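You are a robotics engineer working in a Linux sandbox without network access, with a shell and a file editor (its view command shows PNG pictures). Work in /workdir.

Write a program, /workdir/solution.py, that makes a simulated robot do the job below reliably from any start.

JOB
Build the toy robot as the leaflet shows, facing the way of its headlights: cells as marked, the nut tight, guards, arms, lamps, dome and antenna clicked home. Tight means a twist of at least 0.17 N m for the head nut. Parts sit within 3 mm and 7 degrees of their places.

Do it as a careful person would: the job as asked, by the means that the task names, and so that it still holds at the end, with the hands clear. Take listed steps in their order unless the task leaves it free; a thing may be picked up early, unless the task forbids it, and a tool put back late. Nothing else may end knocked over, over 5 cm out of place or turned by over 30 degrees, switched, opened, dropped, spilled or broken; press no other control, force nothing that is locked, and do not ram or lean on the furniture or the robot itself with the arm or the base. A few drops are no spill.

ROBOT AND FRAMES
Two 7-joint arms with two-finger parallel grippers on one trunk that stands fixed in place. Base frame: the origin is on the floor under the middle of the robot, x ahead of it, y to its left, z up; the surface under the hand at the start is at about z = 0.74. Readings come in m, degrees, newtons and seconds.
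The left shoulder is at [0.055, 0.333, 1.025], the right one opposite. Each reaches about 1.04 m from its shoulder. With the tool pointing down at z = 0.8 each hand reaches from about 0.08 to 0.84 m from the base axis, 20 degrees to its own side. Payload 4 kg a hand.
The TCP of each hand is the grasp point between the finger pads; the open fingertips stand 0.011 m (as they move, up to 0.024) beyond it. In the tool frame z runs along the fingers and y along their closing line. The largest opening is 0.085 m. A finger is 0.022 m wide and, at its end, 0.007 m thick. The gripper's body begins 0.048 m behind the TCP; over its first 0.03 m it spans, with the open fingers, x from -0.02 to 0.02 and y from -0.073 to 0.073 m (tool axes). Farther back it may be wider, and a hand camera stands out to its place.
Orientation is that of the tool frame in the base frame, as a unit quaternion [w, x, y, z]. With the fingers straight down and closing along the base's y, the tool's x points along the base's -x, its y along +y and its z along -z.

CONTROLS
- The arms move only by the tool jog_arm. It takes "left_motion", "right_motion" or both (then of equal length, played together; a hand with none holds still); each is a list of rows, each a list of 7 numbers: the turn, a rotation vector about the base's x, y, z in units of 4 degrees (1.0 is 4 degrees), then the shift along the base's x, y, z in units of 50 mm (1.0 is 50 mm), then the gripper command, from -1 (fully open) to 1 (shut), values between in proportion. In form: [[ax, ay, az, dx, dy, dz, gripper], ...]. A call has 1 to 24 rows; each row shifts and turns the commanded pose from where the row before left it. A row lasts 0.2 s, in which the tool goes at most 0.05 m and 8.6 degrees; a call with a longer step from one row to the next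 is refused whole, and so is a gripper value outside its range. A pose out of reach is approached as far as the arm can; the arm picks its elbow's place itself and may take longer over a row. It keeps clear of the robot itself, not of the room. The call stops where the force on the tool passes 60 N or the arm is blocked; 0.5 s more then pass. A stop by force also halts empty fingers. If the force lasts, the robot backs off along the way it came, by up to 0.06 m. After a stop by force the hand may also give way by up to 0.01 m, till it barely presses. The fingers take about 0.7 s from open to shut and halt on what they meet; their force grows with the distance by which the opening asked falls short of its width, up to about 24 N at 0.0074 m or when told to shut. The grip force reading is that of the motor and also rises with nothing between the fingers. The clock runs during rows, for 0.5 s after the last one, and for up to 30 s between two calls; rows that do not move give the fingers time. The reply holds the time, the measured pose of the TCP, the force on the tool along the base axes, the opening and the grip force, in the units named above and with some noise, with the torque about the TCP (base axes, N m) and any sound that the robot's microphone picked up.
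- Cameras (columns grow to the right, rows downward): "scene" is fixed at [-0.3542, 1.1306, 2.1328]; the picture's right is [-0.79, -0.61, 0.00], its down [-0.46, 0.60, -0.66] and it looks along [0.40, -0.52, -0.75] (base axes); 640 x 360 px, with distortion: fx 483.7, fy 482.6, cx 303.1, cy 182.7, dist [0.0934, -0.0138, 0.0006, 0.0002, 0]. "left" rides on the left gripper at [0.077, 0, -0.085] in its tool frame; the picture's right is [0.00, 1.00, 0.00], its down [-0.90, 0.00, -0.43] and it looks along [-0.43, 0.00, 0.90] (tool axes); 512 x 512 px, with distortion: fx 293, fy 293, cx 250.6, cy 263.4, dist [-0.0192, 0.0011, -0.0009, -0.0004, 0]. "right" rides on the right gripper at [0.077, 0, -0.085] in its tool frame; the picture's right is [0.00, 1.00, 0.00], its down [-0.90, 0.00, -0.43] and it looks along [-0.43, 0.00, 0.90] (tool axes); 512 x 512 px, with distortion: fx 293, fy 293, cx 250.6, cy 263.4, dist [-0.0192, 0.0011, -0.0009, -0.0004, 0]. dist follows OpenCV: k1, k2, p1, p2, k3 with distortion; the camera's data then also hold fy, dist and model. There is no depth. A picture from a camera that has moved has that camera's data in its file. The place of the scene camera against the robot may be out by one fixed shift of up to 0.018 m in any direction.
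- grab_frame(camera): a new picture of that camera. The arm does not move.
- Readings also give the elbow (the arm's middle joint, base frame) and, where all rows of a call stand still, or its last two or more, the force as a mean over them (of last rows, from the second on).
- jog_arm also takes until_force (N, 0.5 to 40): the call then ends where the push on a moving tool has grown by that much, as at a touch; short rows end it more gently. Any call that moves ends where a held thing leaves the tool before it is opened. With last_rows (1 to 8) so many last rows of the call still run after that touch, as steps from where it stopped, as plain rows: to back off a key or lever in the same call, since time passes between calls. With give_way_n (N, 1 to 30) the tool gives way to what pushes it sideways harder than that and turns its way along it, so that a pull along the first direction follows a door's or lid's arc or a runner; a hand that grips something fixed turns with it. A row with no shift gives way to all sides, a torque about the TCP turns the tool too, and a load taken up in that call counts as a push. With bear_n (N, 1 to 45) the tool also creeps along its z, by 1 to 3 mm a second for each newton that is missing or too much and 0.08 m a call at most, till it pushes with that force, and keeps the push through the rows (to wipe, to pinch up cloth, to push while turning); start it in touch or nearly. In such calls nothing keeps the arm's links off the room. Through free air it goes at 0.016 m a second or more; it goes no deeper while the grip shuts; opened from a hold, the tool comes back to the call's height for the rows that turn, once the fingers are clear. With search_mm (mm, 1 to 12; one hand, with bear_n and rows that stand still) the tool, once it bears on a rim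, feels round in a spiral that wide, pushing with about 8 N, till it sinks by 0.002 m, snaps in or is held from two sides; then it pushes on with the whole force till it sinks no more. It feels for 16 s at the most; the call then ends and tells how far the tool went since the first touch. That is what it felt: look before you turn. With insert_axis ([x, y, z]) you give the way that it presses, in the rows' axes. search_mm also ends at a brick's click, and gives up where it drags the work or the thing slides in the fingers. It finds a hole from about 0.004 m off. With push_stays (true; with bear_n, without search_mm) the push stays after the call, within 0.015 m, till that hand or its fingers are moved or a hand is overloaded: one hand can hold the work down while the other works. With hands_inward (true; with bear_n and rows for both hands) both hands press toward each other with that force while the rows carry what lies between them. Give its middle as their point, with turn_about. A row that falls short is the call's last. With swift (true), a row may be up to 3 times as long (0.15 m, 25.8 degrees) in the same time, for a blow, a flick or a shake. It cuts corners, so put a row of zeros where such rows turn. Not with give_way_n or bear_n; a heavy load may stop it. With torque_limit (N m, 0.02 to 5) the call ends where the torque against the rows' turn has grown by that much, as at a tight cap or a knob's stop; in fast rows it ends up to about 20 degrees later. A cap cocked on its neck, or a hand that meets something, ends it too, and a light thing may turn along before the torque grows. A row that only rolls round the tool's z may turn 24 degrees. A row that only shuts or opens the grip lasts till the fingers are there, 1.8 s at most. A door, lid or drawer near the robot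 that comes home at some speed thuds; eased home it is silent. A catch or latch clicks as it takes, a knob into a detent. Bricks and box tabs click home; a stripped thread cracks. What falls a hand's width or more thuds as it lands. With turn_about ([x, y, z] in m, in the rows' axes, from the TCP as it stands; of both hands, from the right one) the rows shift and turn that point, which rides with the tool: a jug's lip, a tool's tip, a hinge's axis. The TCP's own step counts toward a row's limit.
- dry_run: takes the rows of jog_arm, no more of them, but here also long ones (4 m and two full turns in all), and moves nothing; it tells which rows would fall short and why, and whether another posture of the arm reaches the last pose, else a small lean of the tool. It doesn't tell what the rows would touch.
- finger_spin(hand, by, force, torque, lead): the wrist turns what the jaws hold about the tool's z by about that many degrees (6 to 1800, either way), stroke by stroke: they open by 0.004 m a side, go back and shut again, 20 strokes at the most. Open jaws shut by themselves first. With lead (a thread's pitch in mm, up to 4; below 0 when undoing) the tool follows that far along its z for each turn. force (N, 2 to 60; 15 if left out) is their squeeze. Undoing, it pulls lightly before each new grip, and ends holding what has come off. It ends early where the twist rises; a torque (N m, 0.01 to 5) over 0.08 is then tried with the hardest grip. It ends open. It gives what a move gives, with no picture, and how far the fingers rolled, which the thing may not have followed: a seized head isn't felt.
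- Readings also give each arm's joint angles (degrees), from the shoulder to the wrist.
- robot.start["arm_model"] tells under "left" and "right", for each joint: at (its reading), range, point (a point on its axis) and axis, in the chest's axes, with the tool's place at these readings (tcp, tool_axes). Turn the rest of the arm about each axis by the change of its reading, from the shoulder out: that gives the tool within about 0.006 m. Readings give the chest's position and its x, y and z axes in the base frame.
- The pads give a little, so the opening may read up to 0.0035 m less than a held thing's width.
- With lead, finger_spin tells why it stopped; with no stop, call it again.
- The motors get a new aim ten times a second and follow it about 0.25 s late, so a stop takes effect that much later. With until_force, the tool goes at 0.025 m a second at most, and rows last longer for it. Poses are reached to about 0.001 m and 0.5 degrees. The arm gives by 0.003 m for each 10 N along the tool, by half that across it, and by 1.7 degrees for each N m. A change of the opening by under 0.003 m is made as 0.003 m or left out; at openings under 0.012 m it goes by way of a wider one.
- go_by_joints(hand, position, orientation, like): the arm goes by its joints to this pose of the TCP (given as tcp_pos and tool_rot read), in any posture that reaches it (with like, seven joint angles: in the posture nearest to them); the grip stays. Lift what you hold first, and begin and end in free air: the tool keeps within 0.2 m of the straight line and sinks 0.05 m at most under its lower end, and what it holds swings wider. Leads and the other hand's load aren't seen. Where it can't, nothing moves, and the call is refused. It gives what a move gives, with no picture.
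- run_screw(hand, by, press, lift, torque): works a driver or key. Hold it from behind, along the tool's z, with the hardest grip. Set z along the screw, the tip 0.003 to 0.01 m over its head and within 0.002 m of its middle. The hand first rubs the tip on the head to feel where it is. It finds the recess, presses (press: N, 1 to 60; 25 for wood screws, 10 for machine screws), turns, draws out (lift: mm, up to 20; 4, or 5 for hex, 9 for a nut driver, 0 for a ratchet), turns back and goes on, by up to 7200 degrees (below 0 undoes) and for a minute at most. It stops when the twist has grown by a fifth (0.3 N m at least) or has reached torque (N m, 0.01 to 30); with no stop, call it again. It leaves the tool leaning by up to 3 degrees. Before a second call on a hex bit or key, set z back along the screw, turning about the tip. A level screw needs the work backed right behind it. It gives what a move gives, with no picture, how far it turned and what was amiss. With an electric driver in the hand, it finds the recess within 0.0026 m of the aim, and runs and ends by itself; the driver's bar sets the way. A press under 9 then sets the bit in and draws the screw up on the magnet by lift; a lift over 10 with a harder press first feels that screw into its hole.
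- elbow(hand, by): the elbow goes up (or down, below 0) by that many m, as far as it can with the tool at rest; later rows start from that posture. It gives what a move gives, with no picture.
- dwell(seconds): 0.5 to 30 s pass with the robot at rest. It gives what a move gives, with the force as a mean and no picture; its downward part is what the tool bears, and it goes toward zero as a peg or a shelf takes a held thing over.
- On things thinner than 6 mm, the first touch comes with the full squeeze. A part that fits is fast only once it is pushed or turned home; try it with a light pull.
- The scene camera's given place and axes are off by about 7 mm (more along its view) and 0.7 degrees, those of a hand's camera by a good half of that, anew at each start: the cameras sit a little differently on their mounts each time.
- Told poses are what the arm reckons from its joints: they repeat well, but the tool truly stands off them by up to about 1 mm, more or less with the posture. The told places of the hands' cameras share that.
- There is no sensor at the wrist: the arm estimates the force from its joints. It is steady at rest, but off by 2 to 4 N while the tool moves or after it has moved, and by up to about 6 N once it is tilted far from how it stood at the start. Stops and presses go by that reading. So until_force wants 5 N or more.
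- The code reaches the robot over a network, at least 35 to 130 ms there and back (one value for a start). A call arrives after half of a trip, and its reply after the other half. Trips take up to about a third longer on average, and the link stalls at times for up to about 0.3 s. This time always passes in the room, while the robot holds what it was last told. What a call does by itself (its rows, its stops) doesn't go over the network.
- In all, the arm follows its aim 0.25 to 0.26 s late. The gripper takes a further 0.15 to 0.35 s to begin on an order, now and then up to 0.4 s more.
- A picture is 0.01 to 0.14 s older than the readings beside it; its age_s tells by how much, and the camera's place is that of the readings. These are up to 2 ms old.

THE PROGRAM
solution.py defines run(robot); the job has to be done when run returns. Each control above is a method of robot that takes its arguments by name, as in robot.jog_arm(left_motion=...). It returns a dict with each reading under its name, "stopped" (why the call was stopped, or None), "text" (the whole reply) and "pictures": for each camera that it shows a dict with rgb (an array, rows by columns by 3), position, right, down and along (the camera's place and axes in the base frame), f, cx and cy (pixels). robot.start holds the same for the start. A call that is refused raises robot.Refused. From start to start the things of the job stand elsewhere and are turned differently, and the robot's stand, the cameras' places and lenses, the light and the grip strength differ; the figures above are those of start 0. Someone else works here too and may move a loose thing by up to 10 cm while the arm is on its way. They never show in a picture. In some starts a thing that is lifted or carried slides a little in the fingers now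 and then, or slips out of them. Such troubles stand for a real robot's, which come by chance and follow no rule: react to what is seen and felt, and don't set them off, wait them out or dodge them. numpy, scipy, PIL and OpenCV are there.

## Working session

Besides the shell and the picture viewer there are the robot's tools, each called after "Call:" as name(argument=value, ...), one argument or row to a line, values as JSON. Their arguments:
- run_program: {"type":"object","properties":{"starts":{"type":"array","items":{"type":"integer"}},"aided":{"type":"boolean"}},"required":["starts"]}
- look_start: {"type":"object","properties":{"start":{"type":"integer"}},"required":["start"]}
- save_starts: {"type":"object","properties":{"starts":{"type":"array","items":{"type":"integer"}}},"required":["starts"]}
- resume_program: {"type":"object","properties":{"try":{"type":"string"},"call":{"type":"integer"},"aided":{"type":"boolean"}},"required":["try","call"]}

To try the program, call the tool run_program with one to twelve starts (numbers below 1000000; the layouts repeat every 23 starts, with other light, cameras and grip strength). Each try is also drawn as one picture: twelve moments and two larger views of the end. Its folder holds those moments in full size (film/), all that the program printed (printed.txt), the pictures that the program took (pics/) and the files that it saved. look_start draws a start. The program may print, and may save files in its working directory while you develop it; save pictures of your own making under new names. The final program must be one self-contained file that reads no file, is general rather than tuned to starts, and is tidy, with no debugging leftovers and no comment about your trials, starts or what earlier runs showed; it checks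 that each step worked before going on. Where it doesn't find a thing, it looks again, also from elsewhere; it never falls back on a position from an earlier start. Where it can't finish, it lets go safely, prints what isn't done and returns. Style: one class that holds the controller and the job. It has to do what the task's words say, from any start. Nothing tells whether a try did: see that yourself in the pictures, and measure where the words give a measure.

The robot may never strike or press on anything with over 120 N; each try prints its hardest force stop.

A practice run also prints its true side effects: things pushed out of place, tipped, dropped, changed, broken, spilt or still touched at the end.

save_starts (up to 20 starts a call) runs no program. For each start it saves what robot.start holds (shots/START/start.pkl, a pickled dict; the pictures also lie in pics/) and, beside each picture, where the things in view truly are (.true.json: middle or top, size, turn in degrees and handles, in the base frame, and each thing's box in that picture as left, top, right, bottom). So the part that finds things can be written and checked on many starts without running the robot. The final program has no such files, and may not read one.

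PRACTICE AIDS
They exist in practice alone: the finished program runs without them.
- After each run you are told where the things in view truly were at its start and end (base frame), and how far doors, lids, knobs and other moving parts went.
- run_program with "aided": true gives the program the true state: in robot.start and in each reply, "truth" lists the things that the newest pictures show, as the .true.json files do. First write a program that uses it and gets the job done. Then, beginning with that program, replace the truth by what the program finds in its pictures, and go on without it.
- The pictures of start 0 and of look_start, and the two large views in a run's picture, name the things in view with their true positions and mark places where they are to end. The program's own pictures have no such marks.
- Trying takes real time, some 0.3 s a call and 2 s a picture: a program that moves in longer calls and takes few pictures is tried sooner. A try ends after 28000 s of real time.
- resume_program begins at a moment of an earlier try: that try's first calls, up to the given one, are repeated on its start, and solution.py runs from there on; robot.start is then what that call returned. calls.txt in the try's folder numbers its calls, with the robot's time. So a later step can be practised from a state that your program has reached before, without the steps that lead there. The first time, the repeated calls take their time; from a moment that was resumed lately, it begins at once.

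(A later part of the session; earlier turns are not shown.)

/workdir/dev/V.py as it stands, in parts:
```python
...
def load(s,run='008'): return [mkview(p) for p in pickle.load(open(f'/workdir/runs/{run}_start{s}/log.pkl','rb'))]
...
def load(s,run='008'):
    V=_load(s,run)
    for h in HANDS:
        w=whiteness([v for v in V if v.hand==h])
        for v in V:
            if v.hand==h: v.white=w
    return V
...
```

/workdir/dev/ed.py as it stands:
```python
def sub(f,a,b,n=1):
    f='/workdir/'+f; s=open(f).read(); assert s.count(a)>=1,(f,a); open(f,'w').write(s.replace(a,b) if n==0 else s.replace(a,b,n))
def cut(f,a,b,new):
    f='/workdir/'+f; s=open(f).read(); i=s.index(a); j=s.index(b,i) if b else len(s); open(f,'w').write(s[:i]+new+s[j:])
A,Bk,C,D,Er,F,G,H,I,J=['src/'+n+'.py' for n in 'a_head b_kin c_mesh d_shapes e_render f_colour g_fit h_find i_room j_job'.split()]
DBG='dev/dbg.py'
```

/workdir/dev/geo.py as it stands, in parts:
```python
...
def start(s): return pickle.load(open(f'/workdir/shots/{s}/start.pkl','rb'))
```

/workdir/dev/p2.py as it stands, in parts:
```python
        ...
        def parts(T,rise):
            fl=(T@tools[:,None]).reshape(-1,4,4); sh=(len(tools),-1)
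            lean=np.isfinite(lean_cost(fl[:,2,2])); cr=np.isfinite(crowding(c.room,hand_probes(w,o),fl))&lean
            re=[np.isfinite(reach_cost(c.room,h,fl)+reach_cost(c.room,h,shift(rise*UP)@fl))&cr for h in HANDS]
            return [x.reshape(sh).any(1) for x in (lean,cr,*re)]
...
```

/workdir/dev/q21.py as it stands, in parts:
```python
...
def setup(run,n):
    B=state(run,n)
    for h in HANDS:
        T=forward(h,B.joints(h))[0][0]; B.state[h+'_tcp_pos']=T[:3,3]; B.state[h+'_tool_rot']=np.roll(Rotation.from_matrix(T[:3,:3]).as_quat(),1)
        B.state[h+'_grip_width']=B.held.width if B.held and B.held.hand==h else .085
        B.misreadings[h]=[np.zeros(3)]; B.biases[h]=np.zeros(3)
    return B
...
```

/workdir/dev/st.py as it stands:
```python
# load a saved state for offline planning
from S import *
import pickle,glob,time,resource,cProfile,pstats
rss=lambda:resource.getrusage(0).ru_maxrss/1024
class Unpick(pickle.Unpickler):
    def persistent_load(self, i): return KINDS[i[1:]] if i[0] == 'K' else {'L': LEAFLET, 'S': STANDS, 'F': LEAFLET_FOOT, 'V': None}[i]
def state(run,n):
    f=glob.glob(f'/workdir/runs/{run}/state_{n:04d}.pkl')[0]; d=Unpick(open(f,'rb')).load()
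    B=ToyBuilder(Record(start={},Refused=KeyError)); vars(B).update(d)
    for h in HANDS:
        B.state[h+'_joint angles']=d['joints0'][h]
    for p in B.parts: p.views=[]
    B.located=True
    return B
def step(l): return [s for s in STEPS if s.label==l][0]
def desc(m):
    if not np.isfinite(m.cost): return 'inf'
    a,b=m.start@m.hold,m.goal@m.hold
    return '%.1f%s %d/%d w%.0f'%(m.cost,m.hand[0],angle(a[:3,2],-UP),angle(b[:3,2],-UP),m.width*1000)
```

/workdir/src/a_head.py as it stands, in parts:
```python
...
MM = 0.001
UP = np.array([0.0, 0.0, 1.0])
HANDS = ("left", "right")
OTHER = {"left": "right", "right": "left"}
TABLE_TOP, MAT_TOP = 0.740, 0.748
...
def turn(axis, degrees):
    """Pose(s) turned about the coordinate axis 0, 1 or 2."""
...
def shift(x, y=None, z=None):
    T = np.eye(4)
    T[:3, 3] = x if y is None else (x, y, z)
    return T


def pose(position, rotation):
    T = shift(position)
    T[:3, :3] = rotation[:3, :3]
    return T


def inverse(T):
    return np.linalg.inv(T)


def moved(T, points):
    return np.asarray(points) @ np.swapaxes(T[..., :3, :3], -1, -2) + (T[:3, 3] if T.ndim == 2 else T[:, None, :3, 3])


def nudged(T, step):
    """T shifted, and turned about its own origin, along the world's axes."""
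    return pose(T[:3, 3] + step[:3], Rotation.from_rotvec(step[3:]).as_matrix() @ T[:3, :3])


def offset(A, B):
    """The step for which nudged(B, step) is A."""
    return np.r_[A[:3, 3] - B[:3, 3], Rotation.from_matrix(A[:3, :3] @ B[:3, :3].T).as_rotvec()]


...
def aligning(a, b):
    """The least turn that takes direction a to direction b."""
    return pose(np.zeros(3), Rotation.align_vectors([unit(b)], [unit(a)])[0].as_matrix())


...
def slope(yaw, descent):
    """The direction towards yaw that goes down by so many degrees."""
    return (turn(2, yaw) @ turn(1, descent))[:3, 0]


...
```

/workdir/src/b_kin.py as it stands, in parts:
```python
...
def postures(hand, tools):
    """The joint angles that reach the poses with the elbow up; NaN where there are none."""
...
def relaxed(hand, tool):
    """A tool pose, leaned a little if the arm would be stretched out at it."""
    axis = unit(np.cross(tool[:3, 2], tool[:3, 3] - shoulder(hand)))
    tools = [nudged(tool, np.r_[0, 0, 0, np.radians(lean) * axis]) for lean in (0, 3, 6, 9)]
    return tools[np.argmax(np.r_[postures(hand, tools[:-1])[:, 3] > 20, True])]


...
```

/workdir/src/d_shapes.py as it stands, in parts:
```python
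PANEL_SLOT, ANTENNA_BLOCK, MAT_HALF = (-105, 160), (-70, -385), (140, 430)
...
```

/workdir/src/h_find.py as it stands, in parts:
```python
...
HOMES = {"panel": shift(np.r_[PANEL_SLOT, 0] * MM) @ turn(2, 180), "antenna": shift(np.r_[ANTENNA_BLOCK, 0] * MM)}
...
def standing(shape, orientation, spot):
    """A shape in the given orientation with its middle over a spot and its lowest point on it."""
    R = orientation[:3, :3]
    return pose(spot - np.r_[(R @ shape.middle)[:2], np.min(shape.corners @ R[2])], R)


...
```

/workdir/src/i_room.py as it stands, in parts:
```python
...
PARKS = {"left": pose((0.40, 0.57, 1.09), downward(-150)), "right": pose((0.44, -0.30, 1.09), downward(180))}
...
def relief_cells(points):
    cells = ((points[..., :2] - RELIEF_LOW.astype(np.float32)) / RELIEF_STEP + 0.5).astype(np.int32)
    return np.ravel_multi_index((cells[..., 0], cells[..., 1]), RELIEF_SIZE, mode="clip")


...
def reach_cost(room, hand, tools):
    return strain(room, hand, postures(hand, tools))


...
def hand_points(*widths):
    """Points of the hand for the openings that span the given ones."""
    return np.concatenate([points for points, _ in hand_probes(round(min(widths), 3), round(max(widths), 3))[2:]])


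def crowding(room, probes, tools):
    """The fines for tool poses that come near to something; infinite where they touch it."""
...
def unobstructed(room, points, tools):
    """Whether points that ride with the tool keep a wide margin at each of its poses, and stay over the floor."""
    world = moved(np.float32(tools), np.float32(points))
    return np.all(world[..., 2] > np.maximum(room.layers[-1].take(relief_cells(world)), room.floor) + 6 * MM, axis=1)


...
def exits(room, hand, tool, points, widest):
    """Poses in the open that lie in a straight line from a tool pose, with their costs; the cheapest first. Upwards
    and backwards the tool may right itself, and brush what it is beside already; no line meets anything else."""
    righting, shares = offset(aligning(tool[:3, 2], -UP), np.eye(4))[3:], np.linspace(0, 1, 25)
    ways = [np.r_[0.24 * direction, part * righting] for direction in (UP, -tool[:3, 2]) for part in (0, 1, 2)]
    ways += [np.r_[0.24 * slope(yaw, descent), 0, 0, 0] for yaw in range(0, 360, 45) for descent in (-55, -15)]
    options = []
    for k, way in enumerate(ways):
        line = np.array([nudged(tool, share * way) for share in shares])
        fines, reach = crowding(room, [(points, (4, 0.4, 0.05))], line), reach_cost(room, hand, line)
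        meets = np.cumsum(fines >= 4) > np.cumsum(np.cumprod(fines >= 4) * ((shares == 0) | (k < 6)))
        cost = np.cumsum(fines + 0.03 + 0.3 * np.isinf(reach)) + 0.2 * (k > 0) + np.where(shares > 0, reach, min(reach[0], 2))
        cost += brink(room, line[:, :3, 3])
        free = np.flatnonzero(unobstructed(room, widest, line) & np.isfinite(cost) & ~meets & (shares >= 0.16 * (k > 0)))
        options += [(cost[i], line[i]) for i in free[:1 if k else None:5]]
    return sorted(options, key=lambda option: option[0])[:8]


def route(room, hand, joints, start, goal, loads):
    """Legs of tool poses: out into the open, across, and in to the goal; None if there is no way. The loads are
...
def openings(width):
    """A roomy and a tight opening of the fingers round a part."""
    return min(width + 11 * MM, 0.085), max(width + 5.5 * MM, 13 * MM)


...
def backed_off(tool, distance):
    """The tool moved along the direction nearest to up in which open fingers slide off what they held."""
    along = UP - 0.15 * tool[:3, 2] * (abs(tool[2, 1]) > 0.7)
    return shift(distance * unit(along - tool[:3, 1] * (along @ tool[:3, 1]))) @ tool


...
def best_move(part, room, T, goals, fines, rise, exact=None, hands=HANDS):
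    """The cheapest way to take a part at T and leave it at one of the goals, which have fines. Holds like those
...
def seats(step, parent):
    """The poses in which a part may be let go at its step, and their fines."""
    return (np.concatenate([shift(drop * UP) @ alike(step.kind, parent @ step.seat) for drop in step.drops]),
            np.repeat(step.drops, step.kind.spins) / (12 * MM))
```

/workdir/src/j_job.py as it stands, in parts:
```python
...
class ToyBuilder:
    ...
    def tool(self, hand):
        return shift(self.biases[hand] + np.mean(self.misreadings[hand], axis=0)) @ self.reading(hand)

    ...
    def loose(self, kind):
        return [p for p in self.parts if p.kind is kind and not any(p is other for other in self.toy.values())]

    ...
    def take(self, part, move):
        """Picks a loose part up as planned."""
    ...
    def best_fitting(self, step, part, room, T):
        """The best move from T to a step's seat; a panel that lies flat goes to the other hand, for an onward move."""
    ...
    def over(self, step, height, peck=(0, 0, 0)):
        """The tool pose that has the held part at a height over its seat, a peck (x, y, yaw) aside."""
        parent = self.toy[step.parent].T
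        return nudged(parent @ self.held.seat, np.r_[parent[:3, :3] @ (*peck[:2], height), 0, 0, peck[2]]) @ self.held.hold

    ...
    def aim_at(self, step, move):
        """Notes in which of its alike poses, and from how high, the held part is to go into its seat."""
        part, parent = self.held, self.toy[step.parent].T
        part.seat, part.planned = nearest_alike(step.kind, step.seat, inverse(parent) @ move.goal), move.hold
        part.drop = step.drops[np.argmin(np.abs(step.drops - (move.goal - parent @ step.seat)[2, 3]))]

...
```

```bash
cd /workdir/src; cat a_head.py b_kin.py; cat ../dev/dbg.py
```

```text
"""Builds the toy robot of the leaflet with two arms and their hand cameras."""
import contextlib
import functools
import itertools
from types import SimpleNamespace as Record

import cv2
import numpy as np
from scipy import linalg, ndimage
from scipy.sparse.csgraph import dijkstra
from scipy.spatial.distance import cdist
from scipy.spatial.transform import Rotation

MM = 0.001
UP = np.array([0.0, 0.0, 1.0])
HANDS = ("left", "right")
OTHER = {"left": "right", "right": "left"}
TABLE_TOP, MAT_TOP = 0.740, 0.748


# ---------------------------------------------------------------- rigid poses (4 x 4, metres)

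def unit(v):
    v = np.asarray(v, float)
    return v / np.maximum(np.linalg.norm(v, axis=-1, keepdims=True), 1e-12)


def turn(axis, degrees):
    """Pose(s) turned about the coordinate axis 0, 1 or 2."""
    a = np.radians(degrees)
    T = np.tile(np.eye(4), np.shape(a) + (1, 1))
    i, j = (axis + 1) % 3, (axis + 2) % 3
    T[..., i, i] = T[..., j, j] = np.cos(a)
    T[..., j, i], T[..., i, j] = np.sin(a), -np.sin(a)
    return T


def shift(x, y=None, z=None):
    T = np.eye(4)
    T[:3, 3] = x if y is None else (x, y, z)
    return T


def pose(position, rotation):
    T = shift(position)
    T[:3, :3] = rotation[:3, :3]
    return T


def inverse(T):
    return np.linalg.inv(T)


def moved(T, points):
    return np.asarray(points) @ np.swapaxes(T[..., :3, :3], -1, -2) + (T[:3, 3] if T.ndim == 2 else T[:, None, :3, 3])


def nudged(T, step):
    """T shifted, and turned about its own origin, along the world's axes."""
    return pose(T[:3, 3] + step[:3], Rotation.from_rotvec(step[3:]).as_matrix() @ T[:3, :3])


def offset(A, B):
    """The step for which nudged(B, step) is A."""
    return np.r_[A[:3, 3] - B[:3, 3], Rotation.from_matrix(A[:3, :3] @ B[:3, :3].T).as_rotvec()]


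def apart(A, B):
    """Distance and angle in degrees between two poses."""
    step = offset(A, B)
    return np.linalg.norm(step[:3]), np.degrees(np.linalg.norm(step[3:]))


def angle(a, b):
    return np.degrees(np.arccos(np.clip(np.sum(unit(a) * unit(b), axis=-1), -1, 1)))


def aligning(a, b):
    """The least turn that takes direction a to direction b."""
    return pose(np.zeros(3), Rotation.align_vectors([unit(b)], [unit(a)])[0].as_matrix())


def bearing(direction):
    return np.degrees(np.arctan2(direction[1], direction[0]))


def heading(T):
    return bearing(T[:, 0])


def slope(yaw, descent):
    """The direction towards yaw that goes down by so many degrees."""
    return (turn(2, yaw) @ turn(1, descent))[:3, 0]


def downward(yaw, lean=0.0):
    """The tool pointing down with its camera looking towards yaw; it leans that way too."""
    return turn(2, yaw) @ turn(1, 180.0 - lean)


def eased(rows):
    """Shares of a way for steps of at most one of its rows, shorter at the two ends."""
    count = int(np.ceil(rows + 1e-6))
    return np.r_[0.35, 1:count, count - 0.35, count] / count if count > 1 else np.ones(1)


def between(A, B, stride):
    """Poses on the straight way from A to B."""
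    distance, degrees = apart(B, A)
    return [nudged(A, share * offset(B, A)) for share in eased(max(distance / stride, degrees / 8))]


# ---------------------------------------------------------------- the arms' kinematics

SIDE = {"left": 1.0, "right": -1.0}
JOINT_LOW = np.array([-175.0, -126.0, -175.0, 2.0, -175.0, -117.0, -175.0])
JOINT_HIGH = np.array([175.0, 126.0, 175.0, 145.0, 175.0, 117.0, 175.0])
UPPER_ARM, FOREARM, WRIST_TO_TCP = 0.4208, 0.3143, 0.3095
MOUNT = pose([0.0769, 0, -0.0847], Rotation.from_euler("zy", [90, -25.5], degrees=True).as_matrix())


def shoulder(hand):
    return np.array([0.06, 0.33 * SIDE[hand], 1.025])


def joint_signs(hand):
    s = SIDE[hand]
    return np.array([-s, 1, s, 1, s, 1, s])


def forward(hand, joints):
    """Tool poses, elbows and wrists for rows of joint angles."""
    s = SIDE[hand]
    a = np.atleast_2d(joints) * joint_signs(hand)
    T = shift(shoulder(hand)) @ turn(2, a[:, 0]) @ turn(1, a[:, 1]) @ shift(0, 0.0117 * s, 0) @ turn(2, a[:, 2])
    T = T @ shift(0, 0, UPPER_ARM) @ turn(1, a[:, 3])
    elbow = T[:, :3, 3]
    T = T @ shift(0, -0.0129 * s, FOREARM) @ turn(2, a[:, 4]) @ turn(1, a[:, 5])
    return T @ shift(0, 0, WRIST_TO_TCP) @ turn(2, a[:, 6] + 180), elbow, T[:, :3, 3]


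def postures(hand, tools):
    """The joint angles that reach the poses with the elbow up; NaN where there are none."""
    tools = np.reshape(tools, (-1, 4, 4))
    wrist = tools[:, :3, 3] - WRIST_TO_TCP * tools[:, :3, 2]
    aim = wrist - shoulder(hand)
    for _ in range(3):
        reach = np.linalg.norm(aim, axis=1, keepdims=True)
        along = aim / reach
        cosine = (UPPER_ARM ** 2 + reach ** 2 - FOREARM ** 2) / (2 * UPPER_ARM * reach)
        near = np.clip(cosine, -0.9999, 0.9999)
        upper = near * along + np.sqrt(1 - near ** 2) * np.cross(along, unit(np.cross(UP, along)))
        a = np.zeros((len(tools), 7))
        a[:, 0] = np.degrees(np.arctan2(along[:, 1], along[:, 0]))
        a[:, 1] = np.degrees(np.arctan2(np.sum(upper[:, :2] * unit(along[:, :2]), axis=1), upper[:, 2]))
        a[:, 3] = angle(upper, aim - UPPER_ARM * upper)
        aim = aim + wrist - forward(hand, a * joint_signs(hand))[2]
    R = np.swapaxes(turn(2, a[:, 0]) @ turn(1, a[:, 1] + a[:, 3]), 1, 2) @ tools
    a[:, 4] = np.degrees(np.arctan2(R[:, 1, 2], R[:, 0, 2]))
    a[:, 5] = np.degrees(np.arccos(np.clip(R[:, 2, 2], -1, 1)))
    a[:, 6] = np.degrees(np.arctan2(-R[:, 2, 1], R[:, 2, 0]))
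    a[np.abs(cosine[:, 0]) > 0.9999] = np.nan
    return a * joint_signs(hand)


def relaxed(hand, tool):
    """A tool pose, leaned a little if the arm would be stretched out at it."""
    axis = unit(np.cross(tool[:3, 2], tool[:3, 3] - shoulder(hand)))
    tools = [nudged(tool, np.r_[0, 0, 0, np.radians(lean) * axis]) for lean in (0, 3, 6, 9)]
    return tools[np.argmax(np.r_[postures(hand, tools[:-1])[:, 3] > 20, True])]


def skeleton(hand, joints):
    """Points of the arm for rows of joint angles: seven of its links (the fifth is the elbow), the wrist, and the hand."""
    tool, elbow, wrist = forward(hand, joints)
    links = [shoulder(hand) + k * (elbow - shoulder(hand)) / 4 for k in range(5)] + [elbow + k * (wrist - elbow) / 3 for k in (1, 2, 3)]
    return np.concatenate([np.stack(links, 1), moved(tool, [(0, 0, -0.2), (0, 0, -0.1), (0, 0, 0), MOUNT[:3, 3]])], axis=1)


def swivel(hand, joints):
    """How far the elbow has swung from its highest place, in degrees."""
    _, elbow, wrist = forward(hand, joints)
    along, upper = unit(wrist[0] - shoulder(hand)), elbow[0] - shoulder(hand)
    across = unit(np.cross(UP, along))
    return np.degrees(np.arctan2(upper @ across, upper @ np.cross(along, across)))


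def follow(hand, joints, tools):
    """The postures of an arm that follows the poses with the least motion of its joints."""
    track, probe = [], np.r_[np.zeros((1, 7)), 0.01 * np.eye(7)]
    for goal in list(tools) + [tools[-1]]:
        T = forward(hand, joints + probe)[0]
        spin = T[1:, :3, :3] @ T[0, :3, :3].T
        slopes = np.c_[T[1:, :3, 3] - T[0, :3, 3], spin[:, 2, 1], spin[:, 0, 2], spin[:, 1, 0]].T / 0.01
        joints = joints + slopes.T @ np.linalg.solve(slopes @ slopes.T + 1e-9 * np.eye(6), offset(goal, T[0]))
        track.append(joints)
    track = np.array(track[:-2] + track[-1:])
    track[np.linalg.norm(forward(hand, track)[0][:, :3, 3] - np.array(tools)[:, :3, 3], axis=1) > 0.02] = np.nan
    return track


def sweep(hand, first, last):
    """Tool poses, at most a row apart, of an arm that goes straight by its joints from one posture to another."""
    shares = np.linspace(0, 1, 17)
    tools = forward(hand, first + np.outer(shares, last - first))[0]
    ways = np.linalg.norm(np.diff(tools[:, :3, 3], axis=0), axis=1)
    turns = np.degrees(Rotation.from_matrix(tools[1:, :3, :3] @ np.swapaxes(tools[:-1, :3, :3], 1, 2)).magnitude())
    rows = np.r_[0, np.cumsum(np.maximum(np.maximum(ways / 0.036, turns / 7.8), np.abs(last - first).max() / 160 + 1e-6))]
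    return forward(hand, first + np.outer(np.interp(eased(rows[-1]) * rows[-1], rows, shares), last - first))[0]

import pickle, time, sys, traceback, os, glob
np.set_printoptions(precision=2, suppress=True, linewidth=200)
cv2.setNumThreads(1)
LOG = open('log.txt', 'w', buffering=1)
def say(*a): print(*a, file=LOG)
B = None; CAP = 2900; STOP = None
FAULTS = [('panel', .25)] + [(n, .1) for n in ('left arm', 'right claw', 'green lamp', 'dome', 'antenna', 'backpack', 'nut')]
LAST = {}; WRONG = 0
def _spy(name):
    plain = globals()[name]
    def logged(*a, **k):
        f = plain(*a, **k); LAST.setdefault(name, []).append(Record(**{q: v for q, v in vars(f).items() if q != 'views'})); del LAST[name][:-30]
        return f
    globals()[name] = logged
for _n in ('fit', 'identify', 'on_seat', 'best_press', 'search', 'judged', 'in_fingers'): _spy(_n)
def d6(A, Bb, frame=None):
    d = offset(A, Bb); R = np.eye(3) if frame is None else frame[:3, :3]
    return '[%.1f %.1f %.1f | %.1f %.1f %.1f]' % (*(d[:3] @ R * 1000), *np.degrees(d[3:] @ R))
class Spy:
    def __init__(self, robot): self.real, self.start, self.Refused, self.n, self.hand = robot, robot.start, robot.Refused, 0, 'left'
    def __getattr__(me, name):
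        def f(**k):
            try: r = getattr(me.real, name)(**k)
            except me.Refused as e: say('      REFUSED', name, e); raise
            me.n += 1; t = r['text']
            if r.get('time', 0) > CAP: raise TimeoutError('cap')
            if name == 'grab_frame': return r
            extra = [l for l in t.split('\n') if not any(l.startswith(k) for k in ('time', 'left_', 'right_', 'chest', 'truth', 'left joints', 'right joints', 'stopped in'))]
            if name != 'dwell': me.hand = k.get('hand') or ('left' if 'left_motion' in k else 'right')
            h = me.hand
            if r['stopped'] or name not in ('jog_arm', 'dwell', 'elbow') or 'bear_n' in k or 'heard' in t or 'leant' in t:
                st = (r['stopped'] or '').replace('the force on the tool changed by as much as was asked; the commanded pose now lies on the row\'s line, as far along as the tool got', 'touch').replace('stopped in ', '')
                say('      #%d t=%.0f %s %s %s F=%s z=%.1f w=%.1f | %s' % (me.n, r['time'], name, {q: v for q, v in k.items() if 'motion' not in q and q != 'insert_axis'}, st, np.array(r[h + '_contact_force']), r[h + '_tcp_pos'][2] * 1000, r[h + '_grip_width'] * 1000, ' '.join(extra)[:400]))
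            return r
        return f
class Pick(pickle.Pickler):
    def persistent_id(self, o):
        if isinstance(o, Record):
            for n, k in KINDS.items():
                if o is k: return 'K' + n
            if o is LEAFLET: return 'L'
            if o is STANDS: return 'S'
            if o is LEAFLET_FOOT: return 'F'
            if hasattr(o, 'image'): return 'V'
class Unpick(pickle.Unpickler):
    def persistent_load(self, i): return KINDS[i[1:]] if i[0] == 'K' else {'L': LEAFLET, 'S': STANDS, 'F': LEAFLET_FOOT, 'V': None}[i]
class Dbg(ToyBuilder):
    cur = 'survey'; nv = 0; resumed = None
    def look(self, hand):
        v = super().look(hand); self.nv += 1; v.n = self.nv; v.width = self.width(hand)
        cv2.imwrite('v%03d.png' % v.n, v.image[:, :, ::-1]); self.keep(v, 'look', self.held)
        return v
    def keep(self, v, tag, focus):
        if not hasattr(v, 'n'): return
        parts = [(p.kind.name, p.T, p is focus) for p in self.parts if p.T is not None]
        for f in glob.glob('v%03d_look.pkl' % v.n): os.remove(f)
        pickle.dump(dict(tag=self.cur + ' ' + tag, camera=v.camera, tool=v.tool, told=v.told, focal=v.focal, centre=v.centre, white=v.white, hand=v.hand, hold0=getattr(v, 'hold0', None), width=v.width, parts=parts, toy={k: p.T for k, p in self.toy.items()}, fixtures=[self.leaflet[0][1], self.mat] if self.leaflet else [], truth=self.state.get('truth')), open('v%03d_%s.pkl' % (v.n, tag), 'wb'))
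    def recover(self, part):
        say('    RECOVER', part.kind.name, part.last); super().recover(part); say('    recovered', part.T[:3, 3], 'merit %.2f' % LAST['search'][-1].merit if LAST.get('search') else '')
    def travel(self, hand, goal, opening=0.085):
        r = super().travel(hand, goal, opening)
        if not r: say('    TRAVEL FAILED', hand, goal[:3, 3], d6(goal, self.tool(hand)), self.joints(hand), postures(hand, goal))
        return r
    faults = None; armed = 0
    def jog(self, hand, poses):
        if self.armed and self.held and self.held.hand == hand:
            if len(poses) < self.armed: self.armed -= len(poses)
            else:
                k, self.armed = self.armed, 0; super().jog(hand, poses[:k])
                say('  INJECTED DROP z=%.0f' % (self.tool(hand)[2, 3] * 1000)); self.grip(hand, self.held.width + 0.012); self.call('dwell', seconds=0.5); self.grip(hand, 0); poses = poses[k:]
        return super().jog(hand, poses)
    def survey(self):
        if self.resumed: return True
        self.rng = np.random.default_rng(int(self.robot.start['pictures']['left']['rgb'][::7, ::7].sum()))
        self.faults = [n for n, p in FAULTS if self.rng.random() < p] if self.state.get('truth') else []; say('faults', self.faults)
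        try: super().survey()
        except Exception as e: say('  !! SURVEY', repr(e), ['%.2f/%d' % (f.merit, f.seen) for f in LAST.get('judged', [])[-8:]]); raise
        say('survey t=%.0f cpu=%.0f' % (self.state['time'], time.process_time()), 'base', self.toy['base'].T[:2, 3], round(heading(self.toy['base'].T)), 'missing', [p.kind.name for p in self.parts if p.T is None], 'unsure', [p.kind.name for p in self.parts if not p.plain])
        return True
    def take_bearings(self):
        r = super().take_bearings(); say('  bearings', ['%.2f/%d' % (f.merit, f.seen) for f in LAST['judged'][-len(r) + 2:]], 'base z %.1f tilt %.2f' % (self.toy['base'].T[2, 3] * 1000, angle(self.toy['base'].T[:3, 2], UP))); return r
    def locate(self):
        if self.located: return
        say('    LOCATE'); super().locate(); T = self.toy['base'].T; say('    located', T[:3, 3], round(heading(T)), 'tilt %.1f merit %.2f' % (angle(T[:3, 2], UP), LAST['search'][-1].merit))
    def persist(self, label, *a):
        if self.resumed:
            if label != self.resumed: return True
            self.resumed = None; super().persist(label, *a); raise TimeoutError('test done')
        r = super().persist(label, *a)
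        if label == STOP: raise TimeoutError('test done')
        return r
    def untangle(self, hand, room, loads):
        say('    UNTANGLE', hand, self.joints(hand), self.tool(hand)[:3, 3]); super().untangle(hand, room, loads); say('    untangled', self.joints(hand), self.tool(hand)[:3, 3])
    def drag(self, part):
        say('    DRAG', part.kind.name, part.T[:3, 3]); super().drag(part)
    def mount(self, step):
        with open('state_%04d.pkl' % self.robot.n, 'wb') as f: Pick(f).dump({k: v for k, v in vars(self).items() if k not in ('robot', 'setbacks', 'state')} | dict(clock=self.state['time'], tcp=self.state['left_tcp_pos'], joints0={h: self.joints(h) for h in HANDS}, ncalls=self.robot.n))
        try: r = super().mount(step)
        except Exception as e:
            say('  !! SETBACK', repr(e), [f.name for f in traceback.extract_tb(e.__traceback__)][2:]); raise
        if not r: say('  !! AGAIN')
        return r
    def take(self, part, move):
        a, b = move.start @ move.hold, move.goal @ move.hold
        say('  take %s%s %s cost %.1f lean %.0f/%.0f open %.0f at %s up %.0f->%.0f tip %s' % (part.kind.name, ' TO HAND' * hasattr(move, 'onward'), move.hand, move.cost, angle(a[:3, 2], -UP), angle(b[:3, 2], -UP), move.opening * 1000, part.T[:3, 3], angle(move.start[:3, 2], UP), angle(move.goal[:3, 2], UP), (moved(move.hold, finger_tip(move.width) * UP) * 1000).round()))
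        super().take(part, move); say('  taken w=%.1f/%.1f' % (self.width(move.hand) * 1000, move.width * 1000))
        if self.faults and self.cur in self.faults: self.faults.remove(self.cur); self.armed = int(self.rng.integers(*((8, 22) if self.cur == 'panel' else (2, 16))))
    def set_down(self, goal):
        say('  SET DOWN', self.held.kind.name, goal[:3, 3]); super().set_down(goal)
    def study(self, part):
        if not part.plain: say('    study', part.kind.name)
        super().study(part)
    def inspect(self, part, view):
        T = part.T; LAST.pop('identify', 0)
        try: super().inspect(part, view)
        finally:
            i = LAST['identify']
            say('    v%d inspect' % view.n, part.T is not None and d6(part.T, T), 'm=%.2f' % i[0].merit, 'lead', ' '.join('%.1f' % f.lead for f in i), 'plain' if part.plain else 'UNSURE', 'ALONE' if len(i) > 1 and len(part.views) == 1 else ''); self.keep(view, 'inspect', part)
    def regard_held(self, view, doubt=False):
        part = self.held; h = part.hold; c = shift(part.kind.shape.centre); view.hold0 = h
        try: super().regard_held(view, doubt)
        finally:
            f = LAST['in_fingers'][-1]
            say('    v%d held %s m=%.2f n=%d' % (view.n, d6(inverse(part.hold) @ c, inverse(h) @ c), f.merit, f.seen)); self.keep(view, 'held', part)
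    def track(self, view, parent):
        T = self.toy['base'].T; P = inverse(T) @ parent.T; LAST['judged'] = []
        try: super().track(view, parent)
        except RuntimeError: say('    v%d toy LOST' % view.n); raise
        T2 = self.toy['base'].T; F = LAST['judged']
        say('    v%d toy %s m=%.2f' % (view.n, d6(T2, T, T), F[0].merit), ('parent %s m=%.2f' % (d6(inverse(T2) @ parent.T, P), LAST['fit'][-1].match)) if parent is not self.toy['base'] else '')
        if self.held: self.keep(view, 'held', self.held)
    def lower(self, step, peck):
        super().lower(step, peck); say('  lowered to %.1f' % (self.height(step) * 1000), 'peck', peck * 1000, 'F', np.array(self.state[self.held.hand + '_contact_force']))
    def press(self, step, part):
        say('  PRESS'); r = super().press(step, part); p = LAST['best_press'][-1]; say('  pressed', part.fast, p.hand, 'cost %.1f lean %.0f' % (p.cost, angle(p.tool[:3, 2], -UP))); return r
    def retake(self, step, part):
        say('  RETAKE'); return super().retake(step, part)
    def measure(self, step, views):
        f = super().measure(step, views); part = self.toy[step.label]; seat = nearest_alike(part.kind, self.toy[step.parent].T @ step.seat, f.T)
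        if views and (self.cur != 'review' or f.merit < .7 or not f.home):
            say('  v%d CHECK %s home=%s fast=%s %s m=%.2f lead %.1f ev %.0f' % (views[-1].n, step.label, f.home, part.fast, d6(f.T, seat, self.toy['base'].T), f.merit, f.lead, f.evidence))
        if self.cur != 'review': T = part.T; part.T = f.T; self.keep(views[-1], 'check', part); part.T = T
        return f
    def review(self):
        self.cur = 'review'; say('== review  #%d t=%.0f' % (self.robot.n, self.state['time'])); r = super().review()
        say('  REVIEW', [s.label for s in r]); return r

def run(robot):
    global B, WRONG
    B = Dbg(Spy(robot))
    if robot.start['time'] > 1:
        best = None
        for f in sorted(glob.glob('/workdir/runs/*/state_*.pkl')):
            try: d = Unpick(open(f, 'rb')).load()
            except Exception: continue
            miss = sum(np.abs(d['joints0'][h] - B.joints(h)).sum() for h in HANDS) + abs(d['clock'] - robot.start['time']) / 50
            if best is None or miss < best[0]: best = miss, f, d
        say('resumed from', best[:2]); vars(B).update(best[2]); B.resumed = B.cur; B.robot.n = B.ncalls
        for p in B.parts: p.views = []
        B.faults, B.armed, B.located = [], 0, True
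    try: left = B.build(); print('LEFT', left)
    except Exception as e: say(traceback.format_exc()); print('EXC', B.cur, repr(e))
    print('t=%.0f cpu=%.0f' % (B.state['time'], time.process_time())); say('== end t=%.0f' % B.state['time'])
```

```bash
cd /workdir/dev; cat py; cat S.py | head -20; ls /workdir/runs | tr '\n' ' '; ls /workdir/runs/024_start217/state_* | wc -l; grep -n "BENCH\|def inland\|HOMES =" /workdir/src/*.py | head; cat > q23.py <<'EOF'
# collect routing problems: parts at random places, each hand
from q21 import *
import os,random
seed=int(sys.argv[1]); rng=np.random.default_rng(seed); random.seed(seed); T0=time.time(); out=[]
files=[f for f in glob.glob('/workdir/runs/02[24]_*/state_*.pkl')]
while time.time()-T0<float(sys.argv[2]):
    f=random.choice(files); run,n=f.split('/')[-2],int(f[-8:-4])
    B=setup(run,n)
    if B.held or B.cur in B.toy or B.cur in('panel','review'): continue
    s=step(B.cur); part=random.choice(B.loose(s.kind))
    if part.T is None: continue
    idx=[i for i,p in enumerate(B.parts) if p is part][0]
    room=B.room(part)
    if s.kind.name not in HOMES and rng.random()<.8:
        for _ in range(200):
            spot=moved(B.mat,np.r_[rng.uniform(-1,1,2)*np.array(MAT_HALF)*MM*.93,0]); 
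            T=standing(part.kind.shape,turn(2,rng.uniform(0,360))@pose((0,0,0),part.T),np.r_[spot[:2],MAT_TOP])
            if room.layers[2].take(relief_cells(moved(T,part.kind.shape.cloud))).max()<MAT_TOP+.004: part.T=T; break
    best=B.best_fitting(s,part,room,part.T)
    if np.isinf(best.cost): continue
    other=best_move(part, room, part.T, *seats(s, B.toy[s.parent].T), s.depth + 5 * MM, True, [OTHER[best.hand]])
    for rank,m in enumerate((best,other)):
        if m.cost<(99,6.5)[rank]: out.append(dict(run=run,n=n,idx=idx,move=m,rank=rank))
pickle.dump(out,open('probs_%d.pkl'%seed,'wb')); print(len(out))
EOF
(./py q23.py 1 420 & ./py q23.py 2 420; wait)
```

```text
#!/bin/bash
cd /workdir/dev; PYTHONPATH=/workdir/dev:$PYTHONPATH exec python "$@"
import sys,glob,os; sys.path.insert(0,'/workdir/dev')
os.environ.setdefault('OPENBLAS_NUM_THREADS','1')
import linecache
_src=''.join(open(_f).read() for _f in sorted(glob.glob('/workdir/src/*.py')))
_src=_src.replace('return Record(points=points[keep], normal','return Record(share=share[keep], edges=edges[edge][keep], points=points[keep], normal')
linecache.cache['SRC']=(len(_src),None,_src.splitlines(True),'SRC')
exec(compile(_src,'SRC','exec'))
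cv2.setNumThreads(1)
np.set_printoptions(precision=4,suppress=True,linewidth=160)
003_start0 004_start1 005_start1 006_start1 007_start23 007_start25 007_start26 007_start27 008_start0 008_start10 008_start11 008_start12 008_start14 008_start16 008_start2 008_start20 008_start3 008_start6 008_start7 008_start9 009_start12 009_start9 010_start32 010_start35 010_start48 010_start51 010_start53 010_start57 011_start69 011_start80 011_start81 012_start100 012_start102 012_start105 012_start106 012_start108 012_start110 012_start112 012_start113 012_start93 012_start95 012_start96 012_start98 013_start116 013_start117 013_start119 013_start120 013_start122 013_start125 013_start128 013_start130 013_start132 013_start135 015_start120 016_start132 017_start116 018_start120 019_start138 019_start140 019_start141 019_start146 019_start147 019_start149 019_start150 019_start151 019_start155 019_start157 019_start158 019_start160 020_start162 020_start165 020_start166 020_start167 020_start168 020_start171 020_start173 020_start175 020_start176 020_start177 020_start179 020_start182 021_start162 021_start173 022_start173 022_start175 022_start184 022_start186 022_start187 022_start192 022_start193 022_start195 022_start197 022_start201 022_start203 022_start204 023_start187 024_start208 024_start211 024_start212 024_start213 024_start214 024_start217 024_start219 024_start221 024_start222 024_start223 024_start225 024_start228 18
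/workdir/src/h_find.py:37:HOMES = {"panel": shift(np.r_[PANEL_SLOT, 0] * MM) @ turn(2, 180), "antenna": shift(np.r_[ANTENNA_BLOCK, 0] * MM)}
/workdir/src/h_find.py:38:BENCH = np.array([(-0.183, -0.61), (0.34, 0.58)])
/workdir/src/h_find.py:55:def inland(mat, points):
/workdir/src/h_find.py:58:    return np.minimum(local - BENCH[0], BENCH[1] - local).min(-1)
/workdir/src/h_find.py:152:    x, y = np.meshgrid(*[np.arange(*ends, step) for ends in BENCH.T])
/workdir/src/i_room.py:23:    wall = oblong(1.5, 0.5) - (0, 0.5 - BENCH[0, 1])
1074
1051
```

```bash
cd /workdir/dev; cat > q24.py <<'EOF'
# evaluate the route planner on collected problems
from q21 import *
import collections
def problems(P):
    B=setup(P['run'],P['n']); s=step(B.cur); part=B.parts[P['idx']]; m=P['move']; hand=m.hand; part.T=m.start
    for h in HANDS: B.state[h+'_joint angles']=postures(h,PARKS[h])[0]
    pick=m.start@m.hold; ld=lambda a,b:[hand_points(a),hand_points(a,b),hand_points(b)]
    yield 'in',B.room(None,parked=False),hand,PARKS[hand],relaxed(hand,backed_off(pick,.055)),ld(.085,m.opening)
    B.held=part; part.hold=m.hold; part.hand=hand; B.aim_at(s,m)
    loads=[np.r_[p,moved(inverse(m.hold),part.kind.shape.cloud[::7])] for p in ld(m.width,m.width)]
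    yield 'carry',B.room(part,parked=False),hand,shift(.025*UP)@pick,relaxed(hand,B.over(s,s.hover,2*s.gate)),loads
    B.held=None; part.T=B.toy[s.parent].T@part.seat
    yield 'out',B.room(None,parked=False),hand,backed_off(m.goal@m.hold,.045),PARKS[hand],ld(openings(m.width)[1],.085)
if __name__=='__main__':
    seed=int(sys.argv[1]); PP=pickle.load(open('probs_%d.pkl'%seed,'rb'))[:int(sys.argv[2])]; res={}; T0=time.time()
    for i,P in enumerate(PP):
        for tag,room,hand,a,b,loads in problems(P):
            j=postures(hand,a)[0]
            if np.isnan(j).any(): res[i,tag]=('nan',0,0); continue
            t=time.time(); r=route(room,hand,j,a,b,loads); t=time.time()-t
            why='ok' if r else 'noout' if not exits(room,hand,a,*loads[:2]) else 'noback' if not exits(room,hand,b,loads[2],loads[1]) else 'between'
            res[i,tag]=(why,t,sum(map(len,r)) if r else 0)
    pickle.dump(res,open('res_%s_%d.pkl'%(sys.argv[3],seed),'wb'))
    for rank in (0,1):
        print(rank,sorted(collections.Counter((k[1],v[0]) for k,v in res.items() if PP[k[0]]['rank']==rank).items()))
    print('time',time.time()-T0,'mean %.2f max %.1f'%(np.mean([v[1] for v in res.values()]),max(v[1] for v in res.values())),'rows %.1f'%np.mean([v[2] for v in res.values() if v[2]]))
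EOF
(timeout 560 ./py q24.py 1 450 old & timeout 560 ./py q24.py 2 450 old; wait)
```

```text
0 [(('carry', 'noback'), 1), (('carry', 'ok'), 264), (('in', 'ok'), 265), (('out', 'ok'), 265)]
1 [(('carry', 'between'), 1), (('carry', 'noback'), 3), (('carry', 'ok'), 181), (('in', 'between'), 1), (('in', 'noback'), 1), (('in', 'ok'), 183), (('out', 'nan'), 2), (('out', 'ok'), 183)]
time 417.5691261291504 mean 0.26 max 2.4 rows 26.9
0 [(('carry', 'noback'), 1), (('carry', 'ok'), 276), (('in', 'between'), 1), (('in', 'ok'), 276), (('out', 'nan'), 2), (('out', 'ok'), 275)]
1 [(('carry', 'between'), 5), (('carry', 'noback'), 4), (('carry', 'ok'), 164), (('in', 'between'), 7), (('in', 'noback'), 4), (('in', 'ok'), 162), (('out', 'nan'), 1), (('out', 'ok'), 172)]
time 428.8191063404083 mean 0.26 max 2.6 rows 26.3
```

```bash
cd /workdir/dev; cp -r ../src ../old/src_024b 2>/dev/null; cat > e1.py <<'EOF'
from ed import *
sub(I,'''    """Poses in the open that lie in a straight line from a tool pose, with their costs; the cheapest first. Upwards
    and backwards the tool may right itself, and brush what it is beside already; no line meets anything else."""''',
'''    """Poses in the open that lie in a straight line from a tool pose, with their costs: the cheapest, then the ends
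    of the lines. Upwards and backwards the tool may right itself, and brush what it is beside already."""''')
sub(I,"    options = []\n    for k, way in enumerate(ways):","    options, ends = [], []\n    for k, way in enumerate(ways):")
sub(I,'''    return sorted(options, key=lambda option: option[0])[:8]
''','''        ends += [(cost[i], line[i]) for i in free[1:][-1:]]
    return sorted(options, key=lambda option: option[0])[:8] + ends
''')
EOF
python e1.py; cat > q25.py <<'EOF'
from q24 import *
seed=int(sys.argv[1]); PP=pickle.load(open('probs_%d.pkl'%seed,'rb')); old=pickle.load(open('res_old_%d.pkl'%seed,'rb'))
bad=sorted({k[0] for k,v in old.items() if v[0] not in('ok','nan')})
for i in bad:
    for tag,room,hand,a,b,loads in problems(PP[i]):
        if old[i,tag][0] in ('ok','nan'): continue
        j=postures(hand,a)[0]; t=time.time(); r=route(room,hand,j,a,b,loads); t=time.time()-t
        print(seed,i,PP[i]['rank'],state(PP[i]['run'],PP[i]['n']).cur,desc(PP[i]['move']),tag,old[i,tag][0],'->',r and [len(l) for l in r],'%.1fs'%t,a[:3,3].round(2),b[:3,3].round(2),flush=True)
EOF
(./py q25.py 1 > o1.txt & ./py q25.py 2 > o2.txt; wait); cat o1.txt o2.txt; ./py q21.py | grep route
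```

```text
1 65 1 antenna 2.6l 27/28 w14 in between -> None 3.8s [0.4  0.57 1.09] [ 0.31 -0.36  0.84]
1 65 1 antenna 2.6l 27/28 w14 carry between -> None 2.8s [ 0.31 -0.36  0.81] [0.47 0.02 0.96]
1 107 1 antenna 2.6l 45/45 w14 in between -> None 0.8s [0.4  0.57 1.09] [ 0.45 -0.39  0.84]
1 112 1 left cell 4.1l 0/45 w50 carry noback -> None 0.2s [0.39 0.04 0.81] [0.45 0.19 0.84]
1 120 1 left cell 4.6l 30/45 w50 carry noback -> None 0.2s [0.34 0.31 0.81] [0.44 0.14 0.84]
1 122 1 antenna 2.4l 36/36 w14 in noback -> None 0.2s [0.4  0.57 1.09] [ 0.41 -0.41  0.84]
1 122 1 antenna 2.4l 36/36 w14 carry between -> None 1.1s [ 0.41 -0.41  0.81] [ 0.51 -0.04  0.96]
1 167 1 antenna 2.4l 36/36 w14 in noback -> None 0.2s [0.4  0.57 1.09] [ 0.41 -0.41  0.84]
1 167 1 antenna 2.4l 36/36 w14 carry between -> None 1.1s [ 0.41 -0.41  0.81] [ 0.51 -0.04  0.96]
1 223 1 left cell 5.3l 15/45 w50 carry noback -> None 0.2s [0.29 0.19 0.81] [0.45 0.19 0.84]
1 238 1 antenna 2.4l 36/36 w14 in noback -> None 0.2s [0.4  0.57 1.09] [ 0.41 -0.41  0.84]
1 238 1 antenna 2.4l 36/36 w14 carry between -> None 1.1s [ 0.41 -0.41  0.81] [ 0.51 -0.04  0.96]
1 270 1 left cell 5.4l 0/45 w50 carry noback -> None 0.2s [0.38 0.02 0.81] [0.45 0.19 0.84]
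1 272 1 antenna 2.9l 27/27 w14 in between -> None 4.0s [0.4  0.57 1.09] [ 0.3  -0.39  0.85]
1 272 1 antenna 2.9l 27/27 w14 carry between -> None 2.4s [ 0.3  -0.39  0.82] [ 0.47 -0.01  0.96]
1 289 1 antenna 2.9l 27/27 w14 in between -> None 3.8s [0.4  0.57 1.09] [ 0.31 -0.36  0.85]
1 303 1 antenna 2.6l 45/45 w14 in between -> None 0.7s [0.4  0.57 1.09] [ 0.45 -0.39  0.84]
1 313 0 dome 1.0l 9/8 w42 in between -> None 3.7s [0.4  0.57 1.09] [ 0.27 -0.36  0.83]
1 324 1 antenna 2.9l 27/27 w14 in between -> None 3.8s [0.4  0.57 1.09] [ 0.31 -0.36  0.85]
1 349 1 antenna 2.2l 26/28 w14 in noback -> None 0.2s [0.4  0.57 1.09] [ 0.36 -0.26  0.84]
1 433 0 left cell 5.9l 30/45 w50 carry noback -> None 0.2s [0.26 0.42 0.81] [0.45 0.19 0.84]
1 443 1 dome 2.6l 23/26 w42 in between -> None 2.2s [0.4  0.57 1.09] [ 0.37 -0.32  0.83]
2 62 1 left cell 4.1l 0/45 w50 carry noback -> None 0.2s [0.44 0.03 0.81] [0.45 0.19 0.84]
2 102 1 antenna 2.9l 27/27 w14 in between -> None 4.0s [0.4  0.57 1.09] [ 0.31 -0.36  0.85]
2 145 1 left cell 4.2l 0/45 w50 carry noback -> None 0.2s [ 0.31 -0.07  0.81] [0.44 0.14 0.84]
2 256 1 antenna 2.4l 36/36 w14 in noback -> None 0.2s [0.4  0.57 1.09] [ 0.41 -0.41  0.84]
2 256 1 antenna 2.4l 36/36 w14 carry between -> None 1.2s [ 0.41 -0.41  0.81] [ 0.51 -0.04  0.96]
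2 356 1 left cell 5.0l 15/45 w50 carry noback -> None 0.2s [0.33 0.18 0.81] [0.44 0.14 0.84]
2 359 0 left cell 5.7l 30/45 w50 carry noback -> None 0.2s [0.26 0.42 0.81] [0.45 0.19 0.84]
route None 1.4s
route None 0.2s
route None 0.2s
route [1, 27, 5, 1] 0.4s
```

```bash
cd /workdir/dev; cat > q26.py <<'EOF'
from q24 import *
from q22 import why
def lines(room,hand,tool,pts,wide):
    righting, shares = offset(aligning(tool[:3, 2], -UP), np.eye(4))[3:], np.linspace(0, 1, 25)
    ways = [np.r_[0.24 * direction, part * righting] for direction in (UP, -tool[:3, 2]) for part in (0, 1, 2)]
    ways += [np.r_[0.24 * slope(yaw, descent), 0, 0, 0] for yaw in range(0, 360, 45) for descent in (-55, -15)]
    for k,way in enumerate(ways):
        line = np.array([nudged(tool, share * way) for share in shares])
        fines, reach = crowding(room, [(pts, (4, 0.4, 0.05))], line), reach_cost(room, hand, line)
        bad=np.flatnonzero(np.isinf(reach))
        print('%2d'%k,''.join('X' if f>=4 else '.' for f in fines),''.join('X' if np.isinf(f) else '.' for f in reach),''.join('.' if f else 'X' for f in unobstructed(room,wide,line)),why(room,hand,postures(hand,line[bad[0]])) if len(bad) else '')
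for seed,i in ((1,433),(1,120)):
    P=pickle.load(open('probs_%d.pkl'%seed,'rb'))[i]
    for tag,room,hand,a,b,loads in problems(P):
        if tag=='carry': print(P['run'],b.round(3),postures(hand,b)); lines(room,hand,b,loads[2],loads[1])
EOF
./py q26.py
```

```text
022_start175 [[ 0.705 -0.071 -0.705  0.452]
 [-0.051 -0.997  0.05   0.191]
 [-0.707  0.001 -0.707  0.837]
 [ 0.     0.     0.     1.   ]] [[ 14.1252  60.9134   0.      62.6162  -7.248  100.938   -8.4716]]
 0 ......................... ..........XXXXXXXXXXXXXXX XXXXXXXXXXXXXXXXXX....... ['limit6']
 1 ..XX.XXXXXXXXXXX......... ......................... XXXXXXXXXXXXXXXXXX....... 
 2 .XXXXXXXXXXXXXXXX........ ......................... XXXXXXXXXXXXXXXXXX....... 
 3 .XXXXXX................X. .....XXXXXXXXXXXXXXXXXXXX XXXXXXXXX.........XXXXXXX ['limit6']
 4 .XXXXX................... ......................... XXXXXXXX................. 
 5 .XXXX.................... ......................... XXXXXXXX................. 
 6 .XXXXXXX................. ......XXXXXXXXXXXXXXXXXXX XXXXXXXXXXX.............. ['limit6']
 7 .XXXX......XXXXXXXXXXXXXX .....XXXXXXXXXXXXXXXXXXXX XXXXXXX.XXXXXXXXXXXXXXXXX ['limit6']
 8 .XXXXXXXX................ .......XXXXXXXXXXXXXXXXXX XXXXXXXXXXXX............. ['limit6']
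 9 .XXXXX........XXXXXXXXXXX ........XXXXXXXXXXXXXXXXX XXXXXXXX..XXXXXXXXXXXXXXX ['limit6']
10 ....XXXXXXXX............. .............XXXXXXXXXXXX XXXXXXXXXXXXXX........... ['limit6']
11 ..XXXXX.................. ......................... XXXXXXXXX................ 
12 .XXXXXXXXXXX............. ........................X XXXXXXXXXXXXXX........... ['limit6']
13 .XXXXXXXXXX.............. ......................... XXXXXXXXXXXXX............ 
14 .XXXXXXXXXX.............. ......................... XXXXXXXXXXXXXXXXXXX...... 
15 .XXXXXXXXXXXXXXXXX....... ......................... XXXXXXXXXXXXXXXXXXXX..... 
16 .XXXXXXXXXXXX............ ....................XXXXX XXXXXXXXXXXXXXX.......... ['limit6']
17 .XXXXXXXXX............... ......................... XXXXXXXXXXXX............. 
18 ...XXXXXXXX.............. ..........XXXXXXXXXXXXXXX XXXXXXXXXXXXXX........... ['limit6']
19 ..XXXXX.................. ..............XXXXXXXXXXX XXXXXXXXX................ ['limit6']
20 .XXXXXXXX................ ......XXXXXXXXXXXXXXXXXXX XXXXXXXXXXXX............. ['limit6']
21 .XXXXX................... ......XXXXXXXXXXXXXXXXXXX XXXXXXXX................. ['limit6']
024_start223 [[ 0.682 -0.263 -0.682  0.439]
 [-0.186 -0.965  0.186  0.143]
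 [-0.707 -0.    -0.707  0.837]
 [ 0.     0.     0.     1.   ]] [[ 22.4208  62.0731   0.      59.8357  -5.1781 102.8168  -6.2384]]
 0 ......................... ........XXXXXXXXXXXXXXXXX XXXXXXXXXXXXXXXXXX....... ['limit6']
 1 ..XXXXXXXXXXXXXXX........ ......................... XXXXXXXXXXXXXXXXXX....... 
 2 .XXXXXXXXXXXXXXXX........ ......................... XXXXXXXXXXXXXXXXXX....... 
 3 .XXXXX................... ....XXXXXXXXXXXXXXXXXXXXX XXXXXXXXX............XXXX ['limit6']
 4 .XXXXX................... ......................... XXXXXXXX................. 
 5 .XXXX.................... ......................... XXXXXXXX................. 
 6 .XXXXXXX................. .....XXXXXXXXXXXXXXXXXXXX XXXXXXXXXXX.............. ['limit6']
 7 .XXXX........XXXXXXXXXXXX ....XXXXXXXXXXXXXXXXXXXXX XXXXXXX..XXXXXXXXXXXXXXXX ['limit6']
 8 ..XXXXXXXX............... .......XXXXXXXXXXXXXXXXXX XXXXXXXXXXXX............. ['limit6']
 9 .XXXXX................XXX ........XXXXXXXXXXXXXXXXX XXXXXXXX........XXXXXXXXX ['limit6']
10 ....XXXXXXXX............. .............XXXXXXXXXXXX XXXXXXXXXXXXXXX.......... ['limit6']
11 ..XXXXX.................. ......................... XXXXXXXXXX............... 
12 .XXXXXXXXXXX............. ........................X XXXXXXXXXXXXXX........... ['limit6']
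13 .XXXXXXXXX............... ......................... XXXXXXXXXXXXXXX.......... 
14 .XXXXXXXXXXX............. ......................... XXXXXXXXXXXXXXXXXX....... 
15 .XXXXXXXXXXXXXXXXXX...... ......................... XXXXXXXXXXXXXXXXXXXXX.... 
16 ..XXXXXXXXXXX............ ...............XXXXXXXXXX XXXXXXXXXXXXXXX.......... ['limit6']
17 .XXXXXXXX................ ......................... XXXXXXXXXXX.............. 
18 ...XXXXXX................ .......XXXXXXXXXXXXXXXXXX XXXXXXXXXXXXX............ ['limit6']
19 ..XXXX................... .........XXXXXXXXXXXXXXXX XXXXXXXX................. ['limit6']
20 .XXXXXXXX................ .....XXXXXXXXXXXXXXXXXXXX XXXXXXXXXXXX............. ['limit6']
21 .XXXXX................... ....XXXXXXXXXXXXXXXXXXXXX XXXXXXX.................. ['limit6']
```

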